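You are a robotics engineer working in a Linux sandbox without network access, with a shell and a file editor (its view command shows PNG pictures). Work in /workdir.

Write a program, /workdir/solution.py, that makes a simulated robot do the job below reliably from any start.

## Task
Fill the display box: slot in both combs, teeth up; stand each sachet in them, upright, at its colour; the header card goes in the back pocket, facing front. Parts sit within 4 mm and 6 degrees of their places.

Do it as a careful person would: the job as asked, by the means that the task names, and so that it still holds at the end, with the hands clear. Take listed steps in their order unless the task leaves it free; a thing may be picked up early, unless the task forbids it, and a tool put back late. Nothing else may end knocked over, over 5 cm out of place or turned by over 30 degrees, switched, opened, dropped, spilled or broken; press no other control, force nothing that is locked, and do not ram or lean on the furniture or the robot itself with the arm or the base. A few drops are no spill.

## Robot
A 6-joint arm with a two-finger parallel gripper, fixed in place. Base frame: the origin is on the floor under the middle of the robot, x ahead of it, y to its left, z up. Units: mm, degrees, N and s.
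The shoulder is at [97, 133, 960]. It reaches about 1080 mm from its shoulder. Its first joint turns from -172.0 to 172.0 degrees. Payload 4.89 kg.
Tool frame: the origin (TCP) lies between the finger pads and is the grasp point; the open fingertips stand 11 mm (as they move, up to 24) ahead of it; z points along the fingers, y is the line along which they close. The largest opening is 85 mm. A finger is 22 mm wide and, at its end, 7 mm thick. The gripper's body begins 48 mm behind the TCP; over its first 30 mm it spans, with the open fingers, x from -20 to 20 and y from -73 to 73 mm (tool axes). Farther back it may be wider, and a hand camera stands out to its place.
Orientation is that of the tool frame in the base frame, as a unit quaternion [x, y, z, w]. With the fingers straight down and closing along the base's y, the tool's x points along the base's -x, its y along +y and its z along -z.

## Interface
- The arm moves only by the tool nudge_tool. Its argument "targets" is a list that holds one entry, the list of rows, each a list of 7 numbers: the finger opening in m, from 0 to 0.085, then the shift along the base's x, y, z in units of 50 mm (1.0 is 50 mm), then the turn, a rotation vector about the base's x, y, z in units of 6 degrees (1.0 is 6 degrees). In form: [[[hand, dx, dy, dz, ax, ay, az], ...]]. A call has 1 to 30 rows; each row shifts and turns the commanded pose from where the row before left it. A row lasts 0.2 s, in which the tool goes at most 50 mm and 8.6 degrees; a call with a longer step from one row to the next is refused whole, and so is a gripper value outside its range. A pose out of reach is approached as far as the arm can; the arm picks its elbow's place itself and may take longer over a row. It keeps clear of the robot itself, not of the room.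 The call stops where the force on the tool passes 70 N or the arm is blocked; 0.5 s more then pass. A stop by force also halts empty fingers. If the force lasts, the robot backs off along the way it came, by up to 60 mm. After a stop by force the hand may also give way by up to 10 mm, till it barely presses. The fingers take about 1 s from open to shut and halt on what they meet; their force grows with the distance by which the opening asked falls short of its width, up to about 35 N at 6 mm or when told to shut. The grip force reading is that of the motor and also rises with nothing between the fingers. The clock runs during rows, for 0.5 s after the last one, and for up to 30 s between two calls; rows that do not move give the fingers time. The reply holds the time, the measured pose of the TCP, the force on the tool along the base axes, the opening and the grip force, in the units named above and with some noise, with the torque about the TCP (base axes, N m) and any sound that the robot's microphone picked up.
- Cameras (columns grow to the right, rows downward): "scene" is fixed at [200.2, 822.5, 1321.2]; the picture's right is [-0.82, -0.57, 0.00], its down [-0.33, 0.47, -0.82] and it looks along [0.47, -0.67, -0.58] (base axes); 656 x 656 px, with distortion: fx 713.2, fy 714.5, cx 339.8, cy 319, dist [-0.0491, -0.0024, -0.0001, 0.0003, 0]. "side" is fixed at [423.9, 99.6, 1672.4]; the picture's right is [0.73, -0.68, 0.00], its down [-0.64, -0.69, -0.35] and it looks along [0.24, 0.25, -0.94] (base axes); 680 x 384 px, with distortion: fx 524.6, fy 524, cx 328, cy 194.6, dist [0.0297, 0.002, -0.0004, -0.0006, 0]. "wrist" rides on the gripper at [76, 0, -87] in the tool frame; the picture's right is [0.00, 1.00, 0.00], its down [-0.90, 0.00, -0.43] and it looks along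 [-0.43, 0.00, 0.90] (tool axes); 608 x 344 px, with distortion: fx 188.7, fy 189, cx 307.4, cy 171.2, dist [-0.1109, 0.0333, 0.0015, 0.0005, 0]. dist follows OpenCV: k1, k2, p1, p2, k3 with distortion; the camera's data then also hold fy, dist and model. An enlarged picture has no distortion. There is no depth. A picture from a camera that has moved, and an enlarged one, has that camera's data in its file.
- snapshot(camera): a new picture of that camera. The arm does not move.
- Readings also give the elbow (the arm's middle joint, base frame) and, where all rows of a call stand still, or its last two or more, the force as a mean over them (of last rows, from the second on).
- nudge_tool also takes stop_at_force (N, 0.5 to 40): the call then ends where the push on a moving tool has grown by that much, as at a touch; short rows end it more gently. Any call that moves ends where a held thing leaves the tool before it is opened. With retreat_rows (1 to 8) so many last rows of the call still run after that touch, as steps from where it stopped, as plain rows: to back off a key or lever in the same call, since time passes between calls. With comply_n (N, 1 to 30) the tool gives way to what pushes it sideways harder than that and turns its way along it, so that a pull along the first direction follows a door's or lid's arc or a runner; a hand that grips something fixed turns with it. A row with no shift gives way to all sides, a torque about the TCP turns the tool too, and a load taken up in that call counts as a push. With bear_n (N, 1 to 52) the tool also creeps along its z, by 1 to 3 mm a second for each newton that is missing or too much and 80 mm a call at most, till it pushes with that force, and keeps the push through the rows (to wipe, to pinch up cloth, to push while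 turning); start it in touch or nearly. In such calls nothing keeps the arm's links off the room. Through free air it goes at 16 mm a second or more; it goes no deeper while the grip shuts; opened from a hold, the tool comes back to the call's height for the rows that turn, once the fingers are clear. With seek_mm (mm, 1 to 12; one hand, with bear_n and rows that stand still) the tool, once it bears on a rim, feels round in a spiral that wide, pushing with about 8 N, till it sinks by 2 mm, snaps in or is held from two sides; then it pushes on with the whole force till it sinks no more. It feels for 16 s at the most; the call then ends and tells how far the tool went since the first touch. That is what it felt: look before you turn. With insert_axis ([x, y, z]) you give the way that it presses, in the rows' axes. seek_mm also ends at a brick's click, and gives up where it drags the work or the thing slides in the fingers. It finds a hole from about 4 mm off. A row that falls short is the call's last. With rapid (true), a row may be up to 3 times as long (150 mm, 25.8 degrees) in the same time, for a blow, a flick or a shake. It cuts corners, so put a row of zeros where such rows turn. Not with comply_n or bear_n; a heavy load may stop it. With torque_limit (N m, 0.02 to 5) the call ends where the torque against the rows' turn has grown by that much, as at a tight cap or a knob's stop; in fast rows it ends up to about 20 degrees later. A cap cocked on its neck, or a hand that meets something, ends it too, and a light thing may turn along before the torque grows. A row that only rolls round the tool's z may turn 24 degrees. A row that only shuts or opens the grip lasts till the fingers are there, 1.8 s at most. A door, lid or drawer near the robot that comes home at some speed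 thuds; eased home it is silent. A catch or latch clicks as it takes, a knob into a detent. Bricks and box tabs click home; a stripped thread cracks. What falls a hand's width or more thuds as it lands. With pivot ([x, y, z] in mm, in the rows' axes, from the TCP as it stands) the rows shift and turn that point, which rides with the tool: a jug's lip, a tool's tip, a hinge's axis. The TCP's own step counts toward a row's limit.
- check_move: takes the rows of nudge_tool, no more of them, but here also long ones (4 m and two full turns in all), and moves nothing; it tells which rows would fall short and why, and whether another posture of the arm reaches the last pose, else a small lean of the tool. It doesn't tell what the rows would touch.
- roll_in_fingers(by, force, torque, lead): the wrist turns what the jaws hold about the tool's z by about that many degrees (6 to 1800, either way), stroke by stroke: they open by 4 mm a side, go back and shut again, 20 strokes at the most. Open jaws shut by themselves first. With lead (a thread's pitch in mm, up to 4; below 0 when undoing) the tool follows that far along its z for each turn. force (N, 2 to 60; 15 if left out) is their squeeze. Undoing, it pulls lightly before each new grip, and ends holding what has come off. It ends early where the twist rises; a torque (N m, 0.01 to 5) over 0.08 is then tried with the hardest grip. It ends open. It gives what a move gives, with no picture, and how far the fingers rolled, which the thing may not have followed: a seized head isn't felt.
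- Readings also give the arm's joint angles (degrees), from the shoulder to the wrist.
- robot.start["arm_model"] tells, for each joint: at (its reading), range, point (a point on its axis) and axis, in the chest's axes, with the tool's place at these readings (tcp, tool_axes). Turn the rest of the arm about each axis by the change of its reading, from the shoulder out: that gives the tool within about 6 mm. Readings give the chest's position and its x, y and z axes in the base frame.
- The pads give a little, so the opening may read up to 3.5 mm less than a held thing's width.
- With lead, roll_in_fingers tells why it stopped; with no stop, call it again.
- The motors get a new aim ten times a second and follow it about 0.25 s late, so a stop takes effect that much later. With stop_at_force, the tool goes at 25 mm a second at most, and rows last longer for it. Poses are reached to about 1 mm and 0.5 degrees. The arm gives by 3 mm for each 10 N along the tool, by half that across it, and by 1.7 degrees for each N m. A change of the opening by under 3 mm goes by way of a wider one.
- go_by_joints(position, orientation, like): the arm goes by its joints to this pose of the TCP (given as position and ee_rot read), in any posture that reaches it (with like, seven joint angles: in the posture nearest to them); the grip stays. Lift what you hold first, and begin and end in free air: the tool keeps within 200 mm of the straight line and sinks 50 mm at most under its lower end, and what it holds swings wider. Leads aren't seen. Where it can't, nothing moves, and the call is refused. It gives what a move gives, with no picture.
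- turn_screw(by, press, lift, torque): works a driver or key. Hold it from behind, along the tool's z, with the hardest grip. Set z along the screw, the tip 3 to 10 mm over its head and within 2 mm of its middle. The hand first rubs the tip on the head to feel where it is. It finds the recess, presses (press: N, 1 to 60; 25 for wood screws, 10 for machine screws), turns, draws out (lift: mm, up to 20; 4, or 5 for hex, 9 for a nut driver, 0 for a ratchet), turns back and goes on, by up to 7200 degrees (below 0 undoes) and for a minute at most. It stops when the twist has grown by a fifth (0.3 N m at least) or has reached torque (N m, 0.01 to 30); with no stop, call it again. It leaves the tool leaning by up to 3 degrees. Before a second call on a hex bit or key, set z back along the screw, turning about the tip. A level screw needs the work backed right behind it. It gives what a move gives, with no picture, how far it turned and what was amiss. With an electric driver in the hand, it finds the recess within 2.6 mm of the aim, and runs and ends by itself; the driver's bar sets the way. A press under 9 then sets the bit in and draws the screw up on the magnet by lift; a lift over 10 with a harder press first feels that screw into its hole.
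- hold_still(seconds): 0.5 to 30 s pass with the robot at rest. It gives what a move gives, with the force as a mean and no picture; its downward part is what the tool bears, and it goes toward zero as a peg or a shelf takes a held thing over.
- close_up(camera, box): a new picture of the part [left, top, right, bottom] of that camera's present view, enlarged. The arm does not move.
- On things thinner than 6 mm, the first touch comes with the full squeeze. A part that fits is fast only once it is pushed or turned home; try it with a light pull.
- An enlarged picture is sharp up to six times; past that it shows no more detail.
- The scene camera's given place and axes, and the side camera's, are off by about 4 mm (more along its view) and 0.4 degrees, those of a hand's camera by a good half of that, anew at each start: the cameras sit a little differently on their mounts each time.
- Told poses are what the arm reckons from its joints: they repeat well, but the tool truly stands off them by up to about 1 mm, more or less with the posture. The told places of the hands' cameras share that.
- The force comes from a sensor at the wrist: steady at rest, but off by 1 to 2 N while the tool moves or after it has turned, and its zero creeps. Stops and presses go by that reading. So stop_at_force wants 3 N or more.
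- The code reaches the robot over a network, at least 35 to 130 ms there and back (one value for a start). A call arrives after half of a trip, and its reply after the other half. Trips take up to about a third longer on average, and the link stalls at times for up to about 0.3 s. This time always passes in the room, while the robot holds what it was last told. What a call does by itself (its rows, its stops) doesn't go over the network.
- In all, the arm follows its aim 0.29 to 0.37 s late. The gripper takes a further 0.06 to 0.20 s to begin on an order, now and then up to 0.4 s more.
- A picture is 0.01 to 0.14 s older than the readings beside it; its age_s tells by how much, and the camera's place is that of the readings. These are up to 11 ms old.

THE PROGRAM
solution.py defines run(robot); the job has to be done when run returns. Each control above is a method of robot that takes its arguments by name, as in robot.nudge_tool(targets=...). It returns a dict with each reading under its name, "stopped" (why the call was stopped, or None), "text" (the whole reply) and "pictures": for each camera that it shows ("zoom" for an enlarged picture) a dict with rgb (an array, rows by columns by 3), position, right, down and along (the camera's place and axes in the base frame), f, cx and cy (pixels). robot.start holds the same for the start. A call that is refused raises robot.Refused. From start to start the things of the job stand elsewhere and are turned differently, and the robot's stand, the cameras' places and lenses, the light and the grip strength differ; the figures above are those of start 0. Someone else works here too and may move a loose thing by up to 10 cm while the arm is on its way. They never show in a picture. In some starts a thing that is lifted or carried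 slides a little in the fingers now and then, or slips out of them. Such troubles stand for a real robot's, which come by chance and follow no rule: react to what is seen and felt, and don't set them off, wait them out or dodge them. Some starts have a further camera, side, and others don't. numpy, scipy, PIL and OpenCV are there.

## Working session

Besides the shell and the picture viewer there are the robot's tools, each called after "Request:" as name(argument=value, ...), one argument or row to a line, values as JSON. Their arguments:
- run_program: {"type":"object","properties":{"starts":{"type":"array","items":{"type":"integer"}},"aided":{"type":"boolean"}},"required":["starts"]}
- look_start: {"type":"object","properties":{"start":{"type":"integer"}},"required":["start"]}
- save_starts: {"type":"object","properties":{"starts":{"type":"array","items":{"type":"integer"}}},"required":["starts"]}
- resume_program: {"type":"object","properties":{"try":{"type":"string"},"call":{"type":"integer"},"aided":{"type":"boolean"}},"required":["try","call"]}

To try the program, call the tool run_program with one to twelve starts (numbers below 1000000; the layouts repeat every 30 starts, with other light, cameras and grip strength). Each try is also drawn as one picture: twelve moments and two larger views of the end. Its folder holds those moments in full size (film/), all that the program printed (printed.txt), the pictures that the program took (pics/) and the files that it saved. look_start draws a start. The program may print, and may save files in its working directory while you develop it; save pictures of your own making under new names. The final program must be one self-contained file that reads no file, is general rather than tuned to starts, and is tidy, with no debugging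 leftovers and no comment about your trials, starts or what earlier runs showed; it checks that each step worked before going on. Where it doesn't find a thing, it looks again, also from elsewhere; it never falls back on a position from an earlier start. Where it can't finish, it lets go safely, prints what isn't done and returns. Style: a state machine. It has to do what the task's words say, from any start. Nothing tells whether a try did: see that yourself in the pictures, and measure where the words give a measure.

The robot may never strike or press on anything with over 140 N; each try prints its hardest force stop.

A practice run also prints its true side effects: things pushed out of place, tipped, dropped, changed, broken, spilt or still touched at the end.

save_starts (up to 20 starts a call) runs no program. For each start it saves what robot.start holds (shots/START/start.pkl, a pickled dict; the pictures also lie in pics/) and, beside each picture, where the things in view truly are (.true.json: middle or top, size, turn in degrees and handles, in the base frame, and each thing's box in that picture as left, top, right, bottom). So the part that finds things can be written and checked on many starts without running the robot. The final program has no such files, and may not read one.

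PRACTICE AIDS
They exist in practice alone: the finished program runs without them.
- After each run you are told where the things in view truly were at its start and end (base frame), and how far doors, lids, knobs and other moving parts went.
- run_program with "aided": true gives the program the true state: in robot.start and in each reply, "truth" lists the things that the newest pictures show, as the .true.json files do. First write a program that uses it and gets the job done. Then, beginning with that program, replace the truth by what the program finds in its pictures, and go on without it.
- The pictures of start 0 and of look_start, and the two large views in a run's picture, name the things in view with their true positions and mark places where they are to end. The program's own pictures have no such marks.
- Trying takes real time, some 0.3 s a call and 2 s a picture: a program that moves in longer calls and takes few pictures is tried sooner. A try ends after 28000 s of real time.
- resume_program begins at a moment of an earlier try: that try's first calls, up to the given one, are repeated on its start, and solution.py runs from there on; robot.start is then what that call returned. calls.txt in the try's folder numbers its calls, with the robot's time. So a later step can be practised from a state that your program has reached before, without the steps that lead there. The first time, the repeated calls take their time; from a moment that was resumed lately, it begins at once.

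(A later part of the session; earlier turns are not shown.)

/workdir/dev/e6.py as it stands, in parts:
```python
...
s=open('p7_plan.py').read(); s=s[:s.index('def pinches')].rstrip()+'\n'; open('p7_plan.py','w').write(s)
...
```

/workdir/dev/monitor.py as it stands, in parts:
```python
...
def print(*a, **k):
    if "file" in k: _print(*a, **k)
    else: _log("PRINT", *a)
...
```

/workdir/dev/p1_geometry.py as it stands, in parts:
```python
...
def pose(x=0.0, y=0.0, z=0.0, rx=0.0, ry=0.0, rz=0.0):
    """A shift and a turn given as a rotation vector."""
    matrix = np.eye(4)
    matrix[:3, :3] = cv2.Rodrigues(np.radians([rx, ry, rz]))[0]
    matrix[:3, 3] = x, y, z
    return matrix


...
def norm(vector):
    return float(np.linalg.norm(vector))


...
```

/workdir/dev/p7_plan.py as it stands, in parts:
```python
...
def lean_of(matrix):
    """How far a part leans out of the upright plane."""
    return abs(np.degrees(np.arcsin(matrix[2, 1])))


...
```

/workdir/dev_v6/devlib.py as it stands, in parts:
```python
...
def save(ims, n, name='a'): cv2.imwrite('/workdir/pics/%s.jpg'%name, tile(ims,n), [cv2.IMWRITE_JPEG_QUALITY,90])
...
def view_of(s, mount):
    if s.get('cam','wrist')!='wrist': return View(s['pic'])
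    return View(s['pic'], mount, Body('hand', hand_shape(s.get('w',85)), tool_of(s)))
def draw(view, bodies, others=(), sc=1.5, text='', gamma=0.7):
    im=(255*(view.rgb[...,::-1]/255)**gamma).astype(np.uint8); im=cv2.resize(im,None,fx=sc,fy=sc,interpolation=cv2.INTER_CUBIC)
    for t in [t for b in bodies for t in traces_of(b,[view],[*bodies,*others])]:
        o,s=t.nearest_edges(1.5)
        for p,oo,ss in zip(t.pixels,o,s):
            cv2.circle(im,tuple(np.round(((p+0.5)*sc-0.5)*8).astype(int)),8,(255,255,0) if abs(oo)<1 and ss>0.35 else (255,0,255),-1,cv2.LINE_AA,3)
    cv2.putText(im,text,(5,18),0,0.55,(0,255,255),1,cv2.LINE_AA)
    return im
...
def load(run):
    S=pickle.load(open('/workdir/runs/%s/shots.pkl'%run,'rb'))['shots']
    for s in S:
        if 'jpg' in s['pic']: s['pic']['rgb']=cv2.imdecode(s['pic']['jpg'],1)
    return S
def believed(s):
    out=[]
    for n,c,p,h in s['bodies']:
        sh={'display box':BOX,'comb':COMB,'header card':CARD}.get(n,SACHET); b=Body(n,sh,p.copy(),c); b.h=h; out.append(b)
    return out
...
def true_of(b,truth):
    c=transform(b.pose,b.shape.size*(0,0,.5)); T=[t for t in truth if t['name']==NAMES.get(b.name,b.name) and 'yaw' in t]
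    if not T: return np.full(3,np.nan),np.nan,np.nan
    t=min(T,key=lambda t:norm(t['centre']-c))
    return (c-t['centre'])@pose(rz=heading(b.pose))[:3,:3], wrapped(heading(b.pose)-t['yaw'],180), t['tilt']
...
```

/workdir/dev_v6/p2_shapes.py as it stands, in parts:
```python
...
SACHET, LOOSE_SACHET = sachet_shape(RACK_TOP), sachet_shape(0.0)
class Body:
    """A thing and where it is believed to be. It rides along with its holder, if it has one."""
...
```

```bash
cd /workdir/runs; sed -n '359,392p' 029_start6/log.txt | grep -v "miss " | cut -c1-200; echo; sed -n '213,244p' 029_start22/log.txt | grep -v "miss " | cut -c1-200; echo; sed -n '150,158p' 029_start13/log.txt | grep -v "miss " | cut -c1-200; cd ../dev; cat > t44.py <<'E'
from devlib import *
ims=[]
for a in sys.argv[1:]:
    run,i=a.split(':'); s=load(run)[int(i)]; v=view_of(s,s['mount']); B=believed(s)
    ims.append(draw(v,[Body('s',LOOSE_SACHET,s['seek'][2],'red')] if 'seek' in s else B,B,sc=1.0,text=a,gamma=0.8))
save(ims,2)
E
python3 t44.py 029_start6:57 029_start6:58 029_start6:59 029_start6:60 029_start13:24 029_start13:22 029_start22:15 029_start22:109
```

```text
PRINT rescue open 85 at [-37.3  18.3  40. ] tilt 36/55 slot [508.1 506.6] cpu 2
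    #131 t267 n29 d[ -94.1  -73.7 -163.2] -> [529.7, 621.8, 779.0] F[0.3, 2.5, -4.1] T[-0.07, -0.2, -0.21] w84.8 q7 -155 
    #132 t270 n5 d[ 25.    8.3 -36.4] -> [554.1, 630.4, 742.9] F[-0.4, -0.8, 0.2] T[0.07, -0.02, 0.04] w84.8 q7 -156 
    #133 t272 n9 d[  0.1  -0.1 -10.1] -> [554.0, 630.6, 735.2] F[0.6, 0.2, 3.3] T[0.03, 0.07, -0.03] w85.2 q7 -156 
    #134 t274 n3 d[0. 0. 0.] -> [553.1, 631.9, 737.0] F[-4.0, 1.0, 7.1] T[0.19, 0.12, 0.06] w80.0 q7 -157 
    #135 t276 n6 d[-0.1  0.2 45. ] -> [554.1, 629.9, 777.3] F[0.3, 0.5, -0.7] T[-0.04, -0.02, -0.06] w80.0 q7 -157 
STATE put_back yellow sachet | yellow sachet in slot 5 cpu 69
    #136 t283 n30 d[-41.5 -85.3 144.2] -> [512.6, 544.3, 921.4] F[0.7, -0.5, 2.6] T[0.05, 0.18, 0.03] w80.0 q7 30 
    #137 t286 n10 d[-14.4 -29.5   0. ] -> [498.4, 515.3, 921.4] F[0.4, -1.2, 4.7] T[0.23, 0.24, 0.1] w80.0 q7 100 
    #138 t289 n7 d[ -0.   -0.1 -70. ] -> [498.7, 515.2, 851.5] F[-0.1, -1.1, 0.5] T[0.13, 0.03, 0.11] w80.0 q7 100 
    #139 t291 n19 d[ -0.1  -0.  -36. ] -> [498.8, 515.3, 846.7] F[-0.1, -0.3, 0.5] T[-0.09, -0.05, 0.02] w80.0 q7 100 stopped in row 5: the force on the tool changed by as much as was asked; the comma
    #140 t292 n3 d[0. 0. 8.] -> [498.5, 515.3, 854.6] F[0.1, 0.6, -1.1] T[-0.12, -0.08, -0.08] w80.0 q7 100 
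    #141 t293 n1 d[-2.4  1.4 -0. ] -> [495.8, 515.9, 854.7] F[0.4, -0.3, 0.3] T[0.06, 0.05, 0.01] w80.0 q7 101 
    #142 t297 n20 d[  0.1   0.2 -39.2] -> [495.9, 516.1, 823.3] F[-0.1, -0.1, 1.2] T[-0.04, 0.03, 0.02] w80.0 q7 100 stopped in row 18: the force on the tool changed by as much as was asked; the comma
    #143 t299 n3 d[0. 0. 0.] -> [495.9, 516.1, 823.3] F[-0.2, 0.5, 0.2] T[-0.02, 0.01, -0.01] w85.2 q7 100 
    #144 t300 n4 d[-0.3 -0.3 50. ] -> [495.5, 515.9, 873.3] F[-0.4, 0.2, -0.5] T[-0.04, -0.07, 0.02] w85.2 q7 100 
STATE seek yellow sachet | yellow sachet in slot 5 cpu 69
    #145 t302 n4 d[-0.1  0.1 47.5] -> [495.7, 515.5, 921.0] F[-0.5, 1.1, -0.3] T[-0.11, -0.07, -0.07] w85.2 q7 100 
    #146 t306 n19 d[318.1 -82.5  80.6] -> [813.8, 432.8, 1000.9] F[-0.5, 0.7, -0.8] T[0.03, 0.04, -0.02] w85.2 q7 -24 
    #147 shot 54 f 211
  fit display box v1 agree 0.99 colour 0.92 moved [-0.5  0.2  0.   0.   0.   0.1] err [ 0.3 -0.8  1.3] yaw -0.1 tilt 0/0.0
    #148 t308 n5 d[-64.5  32.6 -40.5] -> [748.6, 466.0, 960.8] F[-0.4, 0.2, -1.1] T[0.09, 0.05, -0.01] w85.2 q7 -20 

PRINT rescue open 85 at [ 2.7 18.3 40. ] tilt 36/55 slot [914.4 244.2] cpu 3
    #75 t157 n25 d[  -0.4  -63.6 -161.8] -> [929.6, 44.4, 779.3] F[-0.4, -2.0, -1.4] T[0.43, 0.11, -0.04] w84.8 q7 62 
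    #76 t160 n5 d[ -3.1  26.4 -36.6] -> [926.7, 70.9, 742.9] F[0.1, -0.2, 0.3] T[0.0, 0.01, 0.01] w84.8 q7 64 
    #77 t162 n9 d[  0.2   0.3 -10. ] -> [926.8, 71.1, 736.7] F[-0.4, 0.0, 1.0] T[0.01, 0.02, -0.03] w85.1 q7 64 stopped in row 9: the force on the tool changed by as much as was asked; the commanded p
    #78 t164 n3 d[0. 0. 0.] -> [926.4, 70.5, 738.5] F[-0.7, -1.4, 4.0] T[-0.01, 0.2, 0.05] w80.0 q7 64 
    #79 t166 n6 d[-0.9 -0.1 45. ] -> [926.1, 71.4, 781.7] F[-0.2, 0.2, -0.9] T[0.05, 0.0, -0.03] w80.0 q7 64 
STATE put_back green sachet | green sachet in slot 2 cpu 40
    #80 t170 n18 d[-24.  179.4  99.9] -> [901.8, 250.5, 881.2] F[-1.5, 3.4, 3.3] T[-0.12, 0.14, -0.23] w80.0 q7 28 
    #81 t174 n7 d[  0.   -0.  -69.8] -> [902.3, 250.7, 811.5] F[-0.1, 0.3, 0.9] T[-0.03, 0.04, -0.02] w80.0 q7 28 
    #82 t175 n18 d[ -0.1  -0.1 -35.9] -> [902.2, 250.8, 811.5] F[-0.4, -0.5, 0.8] T[-0.05, -0.08, 0.06] w80.0 q7 28 stopped in row 3: the force on the tool changed by as much as was asked; the command
    #83 t176 n3 d[0. 0. 8.] -> [901.9, 251.1, 819.4] F[-0.6, 0.1, -0.6] T[-0.05, -0.11, -0.01] w80.0 q7 28 
    #84 t177 n1 d[-2.5  0.6 -0. ] -> [899.6, 251.0, 819.1] F[1.0, -0.3, 0.2] T[0.06, 0.1, -0.01] w80.0 q7 28 
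    #85 t182 n22 d[  0.    0.1 -43.4] -> [899.5, 251.4, 787.1] F[-0.1, -0.3, 1.7] T[0.01, 0.07, 0.06] w80.0 q7 28 stopped in row 19: the force on the tool changed by as much as was asked; the commande
    #86 t183 n3 d[0. 0. 0.] -> [899.5, 251.4, 787.1] F[-0.3, 0.2, 0.8] T[0.01, 0.07, 0.0] w85.1 q7 28 
    #87 t185 n4 d[ 0.1  0.2 50. ] -> [899.6, 251.5, 836.7] F[-1.4, -0.4, 0.1] T[0.02, -0.11, 0.1] w85.1 q7 28 
STATE seek green sachet | green sachet in slot 2 cpu 40
    #88 t187 n6 d[ 0.  -0.1 84.4] -> [899.9, 251.4, 921.2] F[0.1, -0.2, 0.7] T[0.04, 0.09, -0.01] w85.1 q7 28 
    #89 t191 n17 d[-64.1 161.6  81.3] -> [835.4, 412.3, 1003.1] F[0.6, -1.5, -2.4] T[0.14, 0.0, -0.05] w85.1 q7 -26 
    #90 shot 26 f 213
  fit display box v1 agree 0.86 colour 1.00 moved [ 0.1 -0.   0.   0.   0.  -0. ] err [0.6 0.3 1.9] yaw -0.3 tilt 0/0.0
    #91 t193 n5 d[-55.2  36.7 -41.3] -> [780.6, 448.6, 962.0] F[1.2, -1.8, -2.5] T[0.19, 0.09, -0.06] w85.1 q7 -22 

PRINT rescue open 85 at [37.3 18.3 40. ] tilt 47/55 slot [670.  512.9] cpu 4
    #49 t113 n15 d[ -60.4    6.7 -148.1] -> [592.9, 421.4, 790.5] F[-3.0, 5.1, 5.6] T[-0.05, 0.22, -0.05] w85.0 q7 -70 
    #50 t116 n5 d[ 29.  -15.  -30.9] -> [622.5, 406.9, 760.1] F[0.0, 0.2, -0.4] T[-0.06, -0.05, -0.03] w85.0 q7 -74 
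    #51 t117 n9 d[ 5.   2.1 -8.4] -> [622.9, 407.2, 758.7] F[0.3, -0.3, 0.5] T[0.05, 0.05, 0.01] w85.0 q7 -74 stopped in row 4: the force on the tool changed by as much as was asked; the commanded pos
    #52 t119 n3 d[0. 0. 0.] -> [622.8, 407.7, 760.4] F[-0.3, 1.7, 4.7] T[0.03, 0.19, -0.03] w74.1 q7 -74 
    #53 t120 n6 d[-22.9  -9.9  37.4] -> [619.9, 404.9, 765.1] F[-0.6, -0.9, 1.5] T[0.13, 0.06, 0.07] w72.5 q7 -74 stopped in row 3: the held thing left the tool; the commanded pose is now the measured
PRINT retrieve: stopped in row 3: the held thing left the tool; the commanded pose is now the measured one
```

View /workdir/pics/a.jpg

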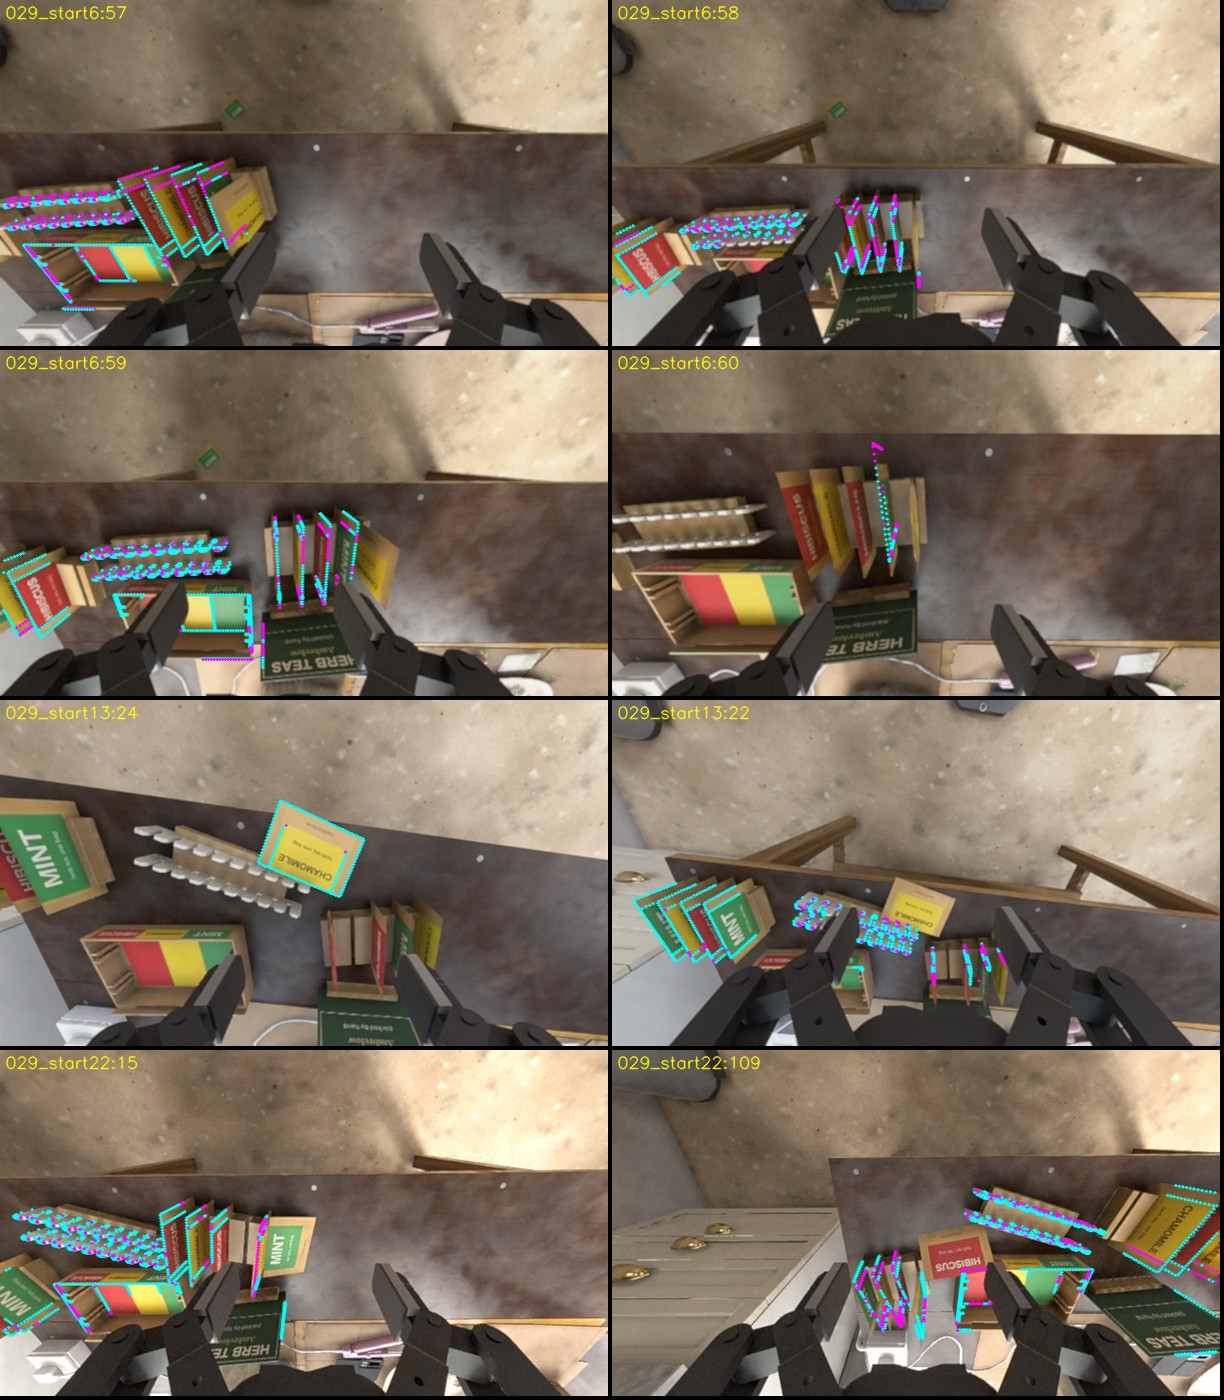

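```bash
cd /workdir/dev; cat > t45.py <<'E'
from devlib import *
S=load(sys.argv[1]); c=np.array(eval(sys.argv[2])); last=None
for i,s in enumerate(S):
    T=sorted([(t['name'][:4],[int(x) for x in t['centre']],t.get('yaw'),t.get('tilt')) for t in s['truth'] if t['name'].endswith(' sachet') and norm(np.array(t['centre'][:2])-c)<75])
    if T!=last and int(sys.argv[3])<=i<=int(sys.argv[4]): print(i,s['tag'],T)
    last=T
E
python3 t45.py 029_start6 540,480 44 62; echo; python3 t45.py 029_start22 950,225 22 36;  echo; python3 t45.py 029_start17 490,490 36 53; sed -n '308,334p;362,380p' ../runs/029_start17/log.txt | grep -v "miss " | cut -c1-170
```

```text
47 seek yellow sachet [('cham', [579, 447, 764], 49.0, 0), ('hibi', [555, 468, 764], 49.0, 0), ('mint', [532, 488, 764], 49.0, 0)]
54 seek yellow sachet [('cham', [509, 508, 781], 140.0, 90), ('cham', [579, 447, 764], 49.0, 0), ('hibi', [555, 468, 764], 49.0, 0), ('mint', [532, 488, 764], 49.0, 0)]

26 seek green sachet [('cham', [969, 216, 764], 64.0, 0), ('hibi', [941, 230, 764], 64.0, 0), ('mint', [913, 244, 781], 152.0, 90), ('mint', [997, 202, 764], 64.0, 0)]
33 seek green sachet [('cham', [969, 216, 764], 63.0, 0), ('hibi', [941, 230, 764], 63.0, 0), ('mint', [917, 247, 781], 153.0, 90), ('mint', [997, 202, 764], 63.0, 0)]

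40 seek green sachet [('cham', [443, 509, 764], 65.0, 4), ('cham', [525, 470, 764], 65.0, 0), ('hibi', [497, 483, 764], 65.0, 0), ('hibi', [553, 457, 764], 65.0, 0), ('mint', [470, 495, 782], -26.0, 90)]
47 seek green sachet [('cham', [443, 509, 764], 65.0, 4), ('cham', [525, 470, 764], 65.0, 0), ('hibi', [497, 483, 764], 65.0, 0), ('hibi', [554, 457, 764], 65.0, 0), ('mint', [470, 497, 764], -115.0, 0)]
PRINT rescue open 85 at [-37.3 -18.3  40. ] tilt 43/55 slot [469.3 496.5] cpu 5
    #120 t261 n17 d[ -60.3   40.9 -156.2] -> [321.9, 577.3, 784.6] F[0.7, 1.0, 0.0] T[-0.1, 0.07, -0.11] w84.9 q7 -37 
    #121 t263 n5 d[ 18.6 -24.  -33.2] -> [340.0, 552.4, 751.2] F[0.4, 0.3, -0.5] T[-0.07, 0.03, -0.03] w84.9 q7 -40 
    #122 t266 n9 d[ 1.8  1.  -9.8] -> [342.1, 554.0, 744.1] F[-0.5, -1.1, 0.9] T[0.14, 0.0, 0.07] w85.2 q7 -40 stopped in row 9: the force on the tool changed by as much 
    #123 t268 n3 d[0. 0. 0.] -> [341.5, 554.7, 745.3] F[-0.6, 1.0, 5.1] T[0.1, 0.16, -0.02] w80.1 q7 -40 
    #124 t270 n6 d[-7.9 -3.8 44.1] -> [333.5, 550.3, 787.7] F[-0.4, 0.0, 0.2] T[0.03, -0.03, -0.02] w80.1 q7 -39 
STATE put_back green sachet | green sachet in slot 2 cpu 77
    #125 t276 n26 d[124.2 -48.5 132.5] -> [457.5, 502.3, 921.1] F[-0.6, -2.1, -5.1] T[-0.19, -0.75, 0.18] w80.1 q7 78 
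    #126 t279 n8 d[  0.1  -0.1 -70.1] -> [457.8, 501.6, 850.6] F[0.3, -0.2, -0.1] T[0.0, 0.01, 0.0] w80.1 q7 78 
    #127 t284 n18 d[  0.1   0.1 -35.9] -> [457.4, 501.5, 819.6] F[0.4, -0.3, 0.7] T[0.05, -0.06, 0.0] w80.1 q7 78 stopped in row 18: the force on the tool changed by as m
    #128 t285 n3 d[0. 0. 0.] -> [457.4, 501.5, 819.6] F[0.4, -0.2, -0.4] T[0.0, -0.02, -0.02] w85.2 q7 78 
    #129 t287 n4 d[-0.  -0.1 50. ] -> [457.6, 501.2, 869.1] F[-0.4, 0.2, -0.2] T[-0.02, -0.06, -0.03] w85.2 q7 78 
STATE seek green sachet | green sachet in slot 2 cpu 78
    #130 t288 n4 d[ 0.2 -0.2 51. ] -> [457.4, 501.7, 920.7] F[-0.3, 0.2, -0.2] T[-0.01, -0.04, -0.02] w85.2 q7 78 
    #131 t292 n16 d[256.7 -98.3  80. ] -> [713.7, 402.2, 1000.5] F[-1.0, 1.1, 4.7] T[-0.06, -0.01, 0.03] w85.2 q7 -24 
    #132 shot 40 f 210
  fit display box v1 agree 0.99 colour 0.84 moved [-0.2 -0.2  0.   0.   0.   0. ] err [-0.1 -0.2  1. ] yaw -0.0 tilt 0/0.0
    #133 t294 n4 d[-70.8  28.6 -40. ] -> [642.5, 432.0, 960.5] F[-1.2, 1.2, 5.0] T[-0.1, -0.05, 0.04] w85.2 q7 -19 
PRINT rescue open 15 at [-56.1  -0.   67.6] tilt 45/45 slot [469.3 496.5] cpu 7
    #145 t326 n10 d[ -81.8 -134.4  -69.7] -> [445.9, 439.8, 870.4] F[-1.0, -0.4, 6.1] T[-0.46, 0.31, -0.04] w14.4 q7 -31 
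    #146 t329 n5 d[ 13.   29.2 -31.7] -> [459.8, 468.7, 838.6] F[-0.2, 0.2, -0.4] T[0.02, -0.03, -0.04] w14.4 q7 -28 
    #147 t330 n3 d[0. 0. 0.] -> [459.6, 468.7, 838.6] F[-0.5, 0.1, -0.4] T[0.06, 0.04, -0.01] w5.1 q7 -28 
    #148 t332 n6 d[ 1.1 -0.5 45. ] -> [460.8, 468.2, 884.2] F[-0.4, -0.5, -0.5] T[0.09, -0.07, -0.05] w5.1 q7 -28 
STATE put_back green sachet | green sachet in slot 2 cpu 95
    #149 t339 n30 d[-15.3 -22.3   8.9] -> [444.8, 444.8, 893.2] F[-1.1, 2.4, -6.6] T[0.32, -0.6, -0.23] w5.1 q7 150 
    #150 t340 n1 d[0. 0. 0.] -> [444.8, 444.8, 893.2] F[-1.4, 2.2, -7.0] T[0.39, -0.66, -0.25] w5.1 q7 150 
    #151 t344 n8 d[  0.1   0.3 -70.1] -> [445.0, 444.9, 823.0] F[-0.3, 0.4, 0.0] T[-0.06, -0.03, -0.05] w5.1 q7 150 
    #152 t348 n19 d[  0.1   0.3 -36.1] -> [445.1, 444.6, 791.9] F[-0.2, 0.5, 0.6] T[0.09, -0.09, -0.05] w5.1 q7 150 stopped in row 19: the force on the tool changed by as
    #153 t349 n3 d[0. 0. 0.] -> [445.1, 444.6, 791.9] F[-0.2, -0.1, -0.3] T[0.06, -0.02, -0.02] w8.1 q7 150 
    #154 t351 n4 d[ 0.2 -0.1 50. ] -> [445.2, 444.6, 842.1] F[0.1, -0.2, -0.7] T[0.08, -0.03, 0.0] w8.1 q7 150 
STATE seek green sachet | green sachet in slot 2 cpu 95
```

```bash
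cd /workdir/dev; cat > t46.py <<'E'
from devlib import *
S=load(sys.argv[1]); T={}
for i in map(int,sys.argv[2:]):
    T=[t for s in S[max(0,i-3):i+3] for t in s['truth']]
    print(i,S[i]['tag'],S[i]['mount'])
    for b in believed(S[i]): print('   ',b.name,b.pose[:3,3].round(),*true_of(b,T),'%.1f'%lean_of(b.pose))
E
python3 t46.py 029_start6 10 57; sed -n '185,293p' ../runs/029_start6/log.txt | grep -E "fit|STATE" | cut -c1-150 | head -50
```

```text
10 approach green sachet [ 1.77  1.64  2.38  0.2   0.08 -0.1 ]
    display box [799. 417. 721.] [ 0.3  -0.26  1.24] -0.07737110810160175 0 0.0
    header card [652. 555. 723.] [ 0.39 -0.42 -0.21] -0.3695048395412641 2 1.8
    red sachet [602. 427. 726.] [-0.85 -0.86  1.82] -0.8255185189219532 0 0.1
    red sachet [554. 468. 725.] [0.1  0.06 0.63] -0.7450853972055995 0 0.5
    red sachet [889. 222. 725.] [-1.4  -0.52  0.54] -0.10881954858265885 0 0.1
    yellow sachet [577. 449. 725.] [-0.24  0.25  1.33] -1.2932169384394143 0 1.4
    yellow sachet [509. 505. 725.] [-0.67 -1.9   1.  ] -1.0420514863814105 0 2.3
    yellow sachet [911. 196. 725.] [-1.25 -1.46  0.5 ] -0.11681516988653584 0 2.0
    green sachet [530. 488. 725.] [-0.77  0.25  0.98] -1.0892170156155316 0 0.8
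    green sachet [929. 175. 723.] [-0.56 -0.25 -0.83] -0.0694547570026316 0 1.2
    green sachet [870. 245. 725.] [-1.31 -1.42  0.55] 0.26918234255572315 0 0.9
    comb [723. 296. 725.] [-1.02  0.48  0.92] 0.1675181749239414 0 1.1
    comb [746. 323. 725.] [-0.54  0.86  0.85] 0.31478786883212706 0 0.2
57 seek yellow sachet [ 1.77  1.64  2.38  0.2   0.08 -0.1 ]
    display box [799. 416. 721.] [ 0.35 -0.81  1.33] -0.0719731819150411 0 0.0
    header card [653. 557. 724.] [-2.09  2.29  0.26] -0.28840801398285976 2 0.6
    red sachet [600. 430. 726.] [0.42 1.99 1.55] 0.3957057912972175 0 2.3
    red sachet [890. 221. 724.] [-1.62 -0.71  0.46] -0.3501301413885187 0 0.9
    red sachet [554. 468. 724.] [-0.65  0.2   0.28] -0.36250334852732635 0 0.5
    yellow sachet [576. 449. 726.] [0.12 2.22 1.52] -0.16640383158241434 0 1.9
    yellow sachet [910. 197. 724.] [-1.42 -1.77 -0.18] -0.711568612599109 0 0.2
    green sachet [928. 175. 724.] [-1.52  0.47  0.22] 0.003269730929886805 0 0.5
    green sachet [530. 489. 725.] [-0.79  1.21  0.66] -0.032587412694738305 0 0.7
    comb [746. 324. 725.] [-0.16  0.52  0.55] 0.11045560588570424 0 0.2
    comb [722. 296. 725.] [-0.61  0.72  0.72] 0.44231987914787396 0 0.7
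STATE survey green sachet | green sachet in slot 2 cpu 41
  fit header card v4 agree 0.77 colour 0.58 moved [ 6.4  3.5 -1.  -0.6 -0.  -0.3] err [-0.3  0.9  0.3] yaw 179.7 tilt 2/0.6
  fit header card v4 agree 0.27 colour 0.26 moved [  3.6 -28.3   0.9  -5.8  -0.    1.9] err [-30.3 -81.8   1.8] yaw 82.9 tilt 2/5.8
  fit header card v4 agree 0.77 colour 0.00 moved [  1.4 -10.   -1.   -0.6  -0.   -0.3] err [-0.3  0.9  0.3] yaw 179.7 tilt 2/0.6
  fit header card v4 agree 0.42 colour 0.27 moved [-14.   -8.    0.3  -0.6  -0.   -3.3] err [-4.6 31.6  1.6] yaw 137.7 tilt 2/0.6
  fit header card v4 agree 0.35 colour 0.37 moved [-13.2  -2.3  -0.   -1.9   0.   -9.7] err [ 7.6 36.7  1.2] yaw 131.3 tilt 2/1.9
  fit red sachet v4 agree 0.83 colour 0.81 moved [-0.2  3.3  0.8  2.3 -0.  -1.6] err [-0.3  1.3  1.6] yaw -0.6 tilt 0/2.3
  fit red sachet v4 agree 0.75 colour 0.75 moved [-2.8  0.3 -0.5  0.5  0.   0.6] err [ 0.  -0.6  0.3] yaw -1.4 tilt 0/0.5
  fit red sachet v4 agree 0.86 colour 0.68 moved [ 0.5 -1.4 -0.3 -0.9 -0.   0.6] err [-1.6 -0.7  0.5] yaw -0.4 tilt 0/0.9
  fit red sachet v4 agree 0.35 colour 0.15 moved [-2.  11.4  0.1  2.4 -0.   0.2] err [ 20.1 -25.9   0.8] yaw -76.8 tilt 0/2.4
  fit yellow sachet v4 agree 0.76 colour 0.95 moved [ 1.5  2.5  1.5  1.7 -0.   1.1] err [-0.7  0.4  2.2] yaw -0.9 tilt 0/1.7
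  fit yellow sachet v4 agree 0.67 colour 0.42 moved [ 2.1 -3.4 -1.  -0.2  0.  -2.7] err [-1.4 -1.8 -0.2] yaw -0.7 tilt 0/0.2
  fit yellow sachet v4 agree 0.63 colour 0.56 moved [-1.4  1.2  0.8  1.9 -0.   0.8] err [0.  0.8 1.5] yaw -1.2 tilt 0/1.9
  fit yellow sachet v4 agree 0.29 colour 0.17 moved [ -1.8 -13.1  -0.2  -3.2  -0.    6.6] err [ 11.7 -18.8   0.5] yaw 22.5 tilt 0/3.2
  fit green sachet v4 agree 0.93 colour 0.89 moved [-0.7 -0.9 -0.5  0.5 -0.   1. ] err [-1.5  0.5  0.2] yaw 0.0 tilt 0/0.5
  fit green sachet v4 agree 0.90 colour 0.75 moved [-2.3  0.7 -0.1  0.7 -0.   1. ] err [-0.1  0.5  0.7] yaw -1.0 tilt 0/0.7
  fit green sachet v4 agree 0.78 colour 0.00 moved [ 6.  14.8 -0.   1.5  0.1  6.1] err [ -60.8 -147.2    0.7] yaw -85.9 tilt 0/1.5
  fit green sachet v4 agree 0.20 colour 0.00 moved [ 0.   3.5  0.1  0.2 -0.  -8.5] err [  -5.3 -147.3    0.9] yaw 88.5 tilt 0/0.2
  fit green sachet v4 agree 0.51 colour 0.00 moved [ -4.2  12.8  -0.    0.1  -0.  -10.9] err [ -46.3 -142.4    0.7] yaw -81.9 tilt 0/0.1
  fit comb v4 agree 0.62 colour 1.00 moved [ 0.5 -0.3 -0.1 -0.7 -0.1  1.4] err [-0.6  0.7  0.7] yaw 0.4 tilt 0/0.7
  fit comb v4 agree 0.66 colour 0.98 moved [ 1.6 -1.  -0.2 -0.2 -0.1  1.1] err [-0.2  0.5  0.5] yaw 0.1 tilt 0/0.2
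  fit comb v4 agree 0.60 colour 0.91 moved [ 1.6 -0.6 -0.1 -0.2 -0.  -1.7] err [21.1  0.9  0.7] yaw 0.3 tilt 0/0.2
  fit comb v4 agree 0.57 colour 0.90 moved [ 0.3 -0.5 -0.1 -0.6 -0.  -1.6] err [-22.    0.8   0.7] yaw 0.4 tilt 0/0.6
  fit comb v4 agree 0.56 colour 0.90 moved [ 0.5 -0.2 -0.  -0.7 -0.  -1.6] err [20.7  0.7  0.7] yaw 0.4 tilt 0/0.7
  fit comb v4 agree 0.58 colour 0.90 moved [-1.5 -0.6 -0.1 -0.  -0.1 -1.8] err [-21.7   0.9   0.7] yaw 0.2 tilt 0/0.0
  fit comb v4 agree 0.51 colour 0.80 moved [ 0.1 -0.6 -0.3 -0.5 -0.  -1.6] err [-43.4   0.8   0.5] yaw 0.4 tilt 0/0.5
  fit comb v4 agree 0.57 colour 0.81 moved [-1.  -0.3 -0.  -0.3 -0.  -1.7] err [42.6  0.7  0.7] yaw 0.3 tilt 0/0.3
  fit green sachet v8 agree 0.06 colour 0.00 moved [-7.7 -3.9  0.1 -3.3 -0.  -4.1] err [ -16.4 -151.5    0.9] yaw -87.1 tilt 0/3.3
  fit green sachet v8 agree 0.36 colour 0.02 moved [-10.7   1.4   0.1  -2.2   0.   -7.4] err [   1.1 -150.     0.8] yaw 80.6 tilt 0/2.2
  fit green sachet v4 agree 0.42 colour 0.00 moved [ 7.7  9.5  0.3  1.4 -0.   0.5] err [ -83.7 -137.6    1.1] yaw -85.5 tilt 0/1.4
  fit green sachet v4 agree 0.42 colour 0.31 moved [-11.    0.7  -0.   -0.7   0.   -8.3] err [  -5.5 -148.3    0.7] yaw 85.7 tilt 0/0.7
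  fit green sachet v4 agree 0.02 colour 0.00 moved [-4.2  3.1 -0.  -0.1 -0.  -6.7] err [  54.3 -144.9    0.7] yaw 78.3 tilt 0/0.1
  fit green sachet v4 agree 0.45 colour 0.06 moved [-3.   1.5  0.2  0.2  0.   5.9] err [-111.1 -137.1    1. ] yaw -80.1 tilt 0/0.2
  fit green sachet v4 agree 0.49 colour 0.00 moved [ 9.4  4.3 -0.   1.4  0.   2.3] err [ -65.4 -142.9    0.7] yaw -83.7 tilt 0/1.4
  fit green sachet v8 agree 0.04 colour 0.22 moved [-2.1 11.4 -0.1 -0.   0.  -0.2] err [  -1.9 -136.8    0.7] yaw -86.2 tilt 0/0.0
  fit green sachet v8 agree 0.34 colour 0.38 moved [-13.9  12.   -0.1  -0.9  -0.   -3.4] err [ -25.5 -137.5    0.7] yaw -86.4 tilt 0/0.9
```

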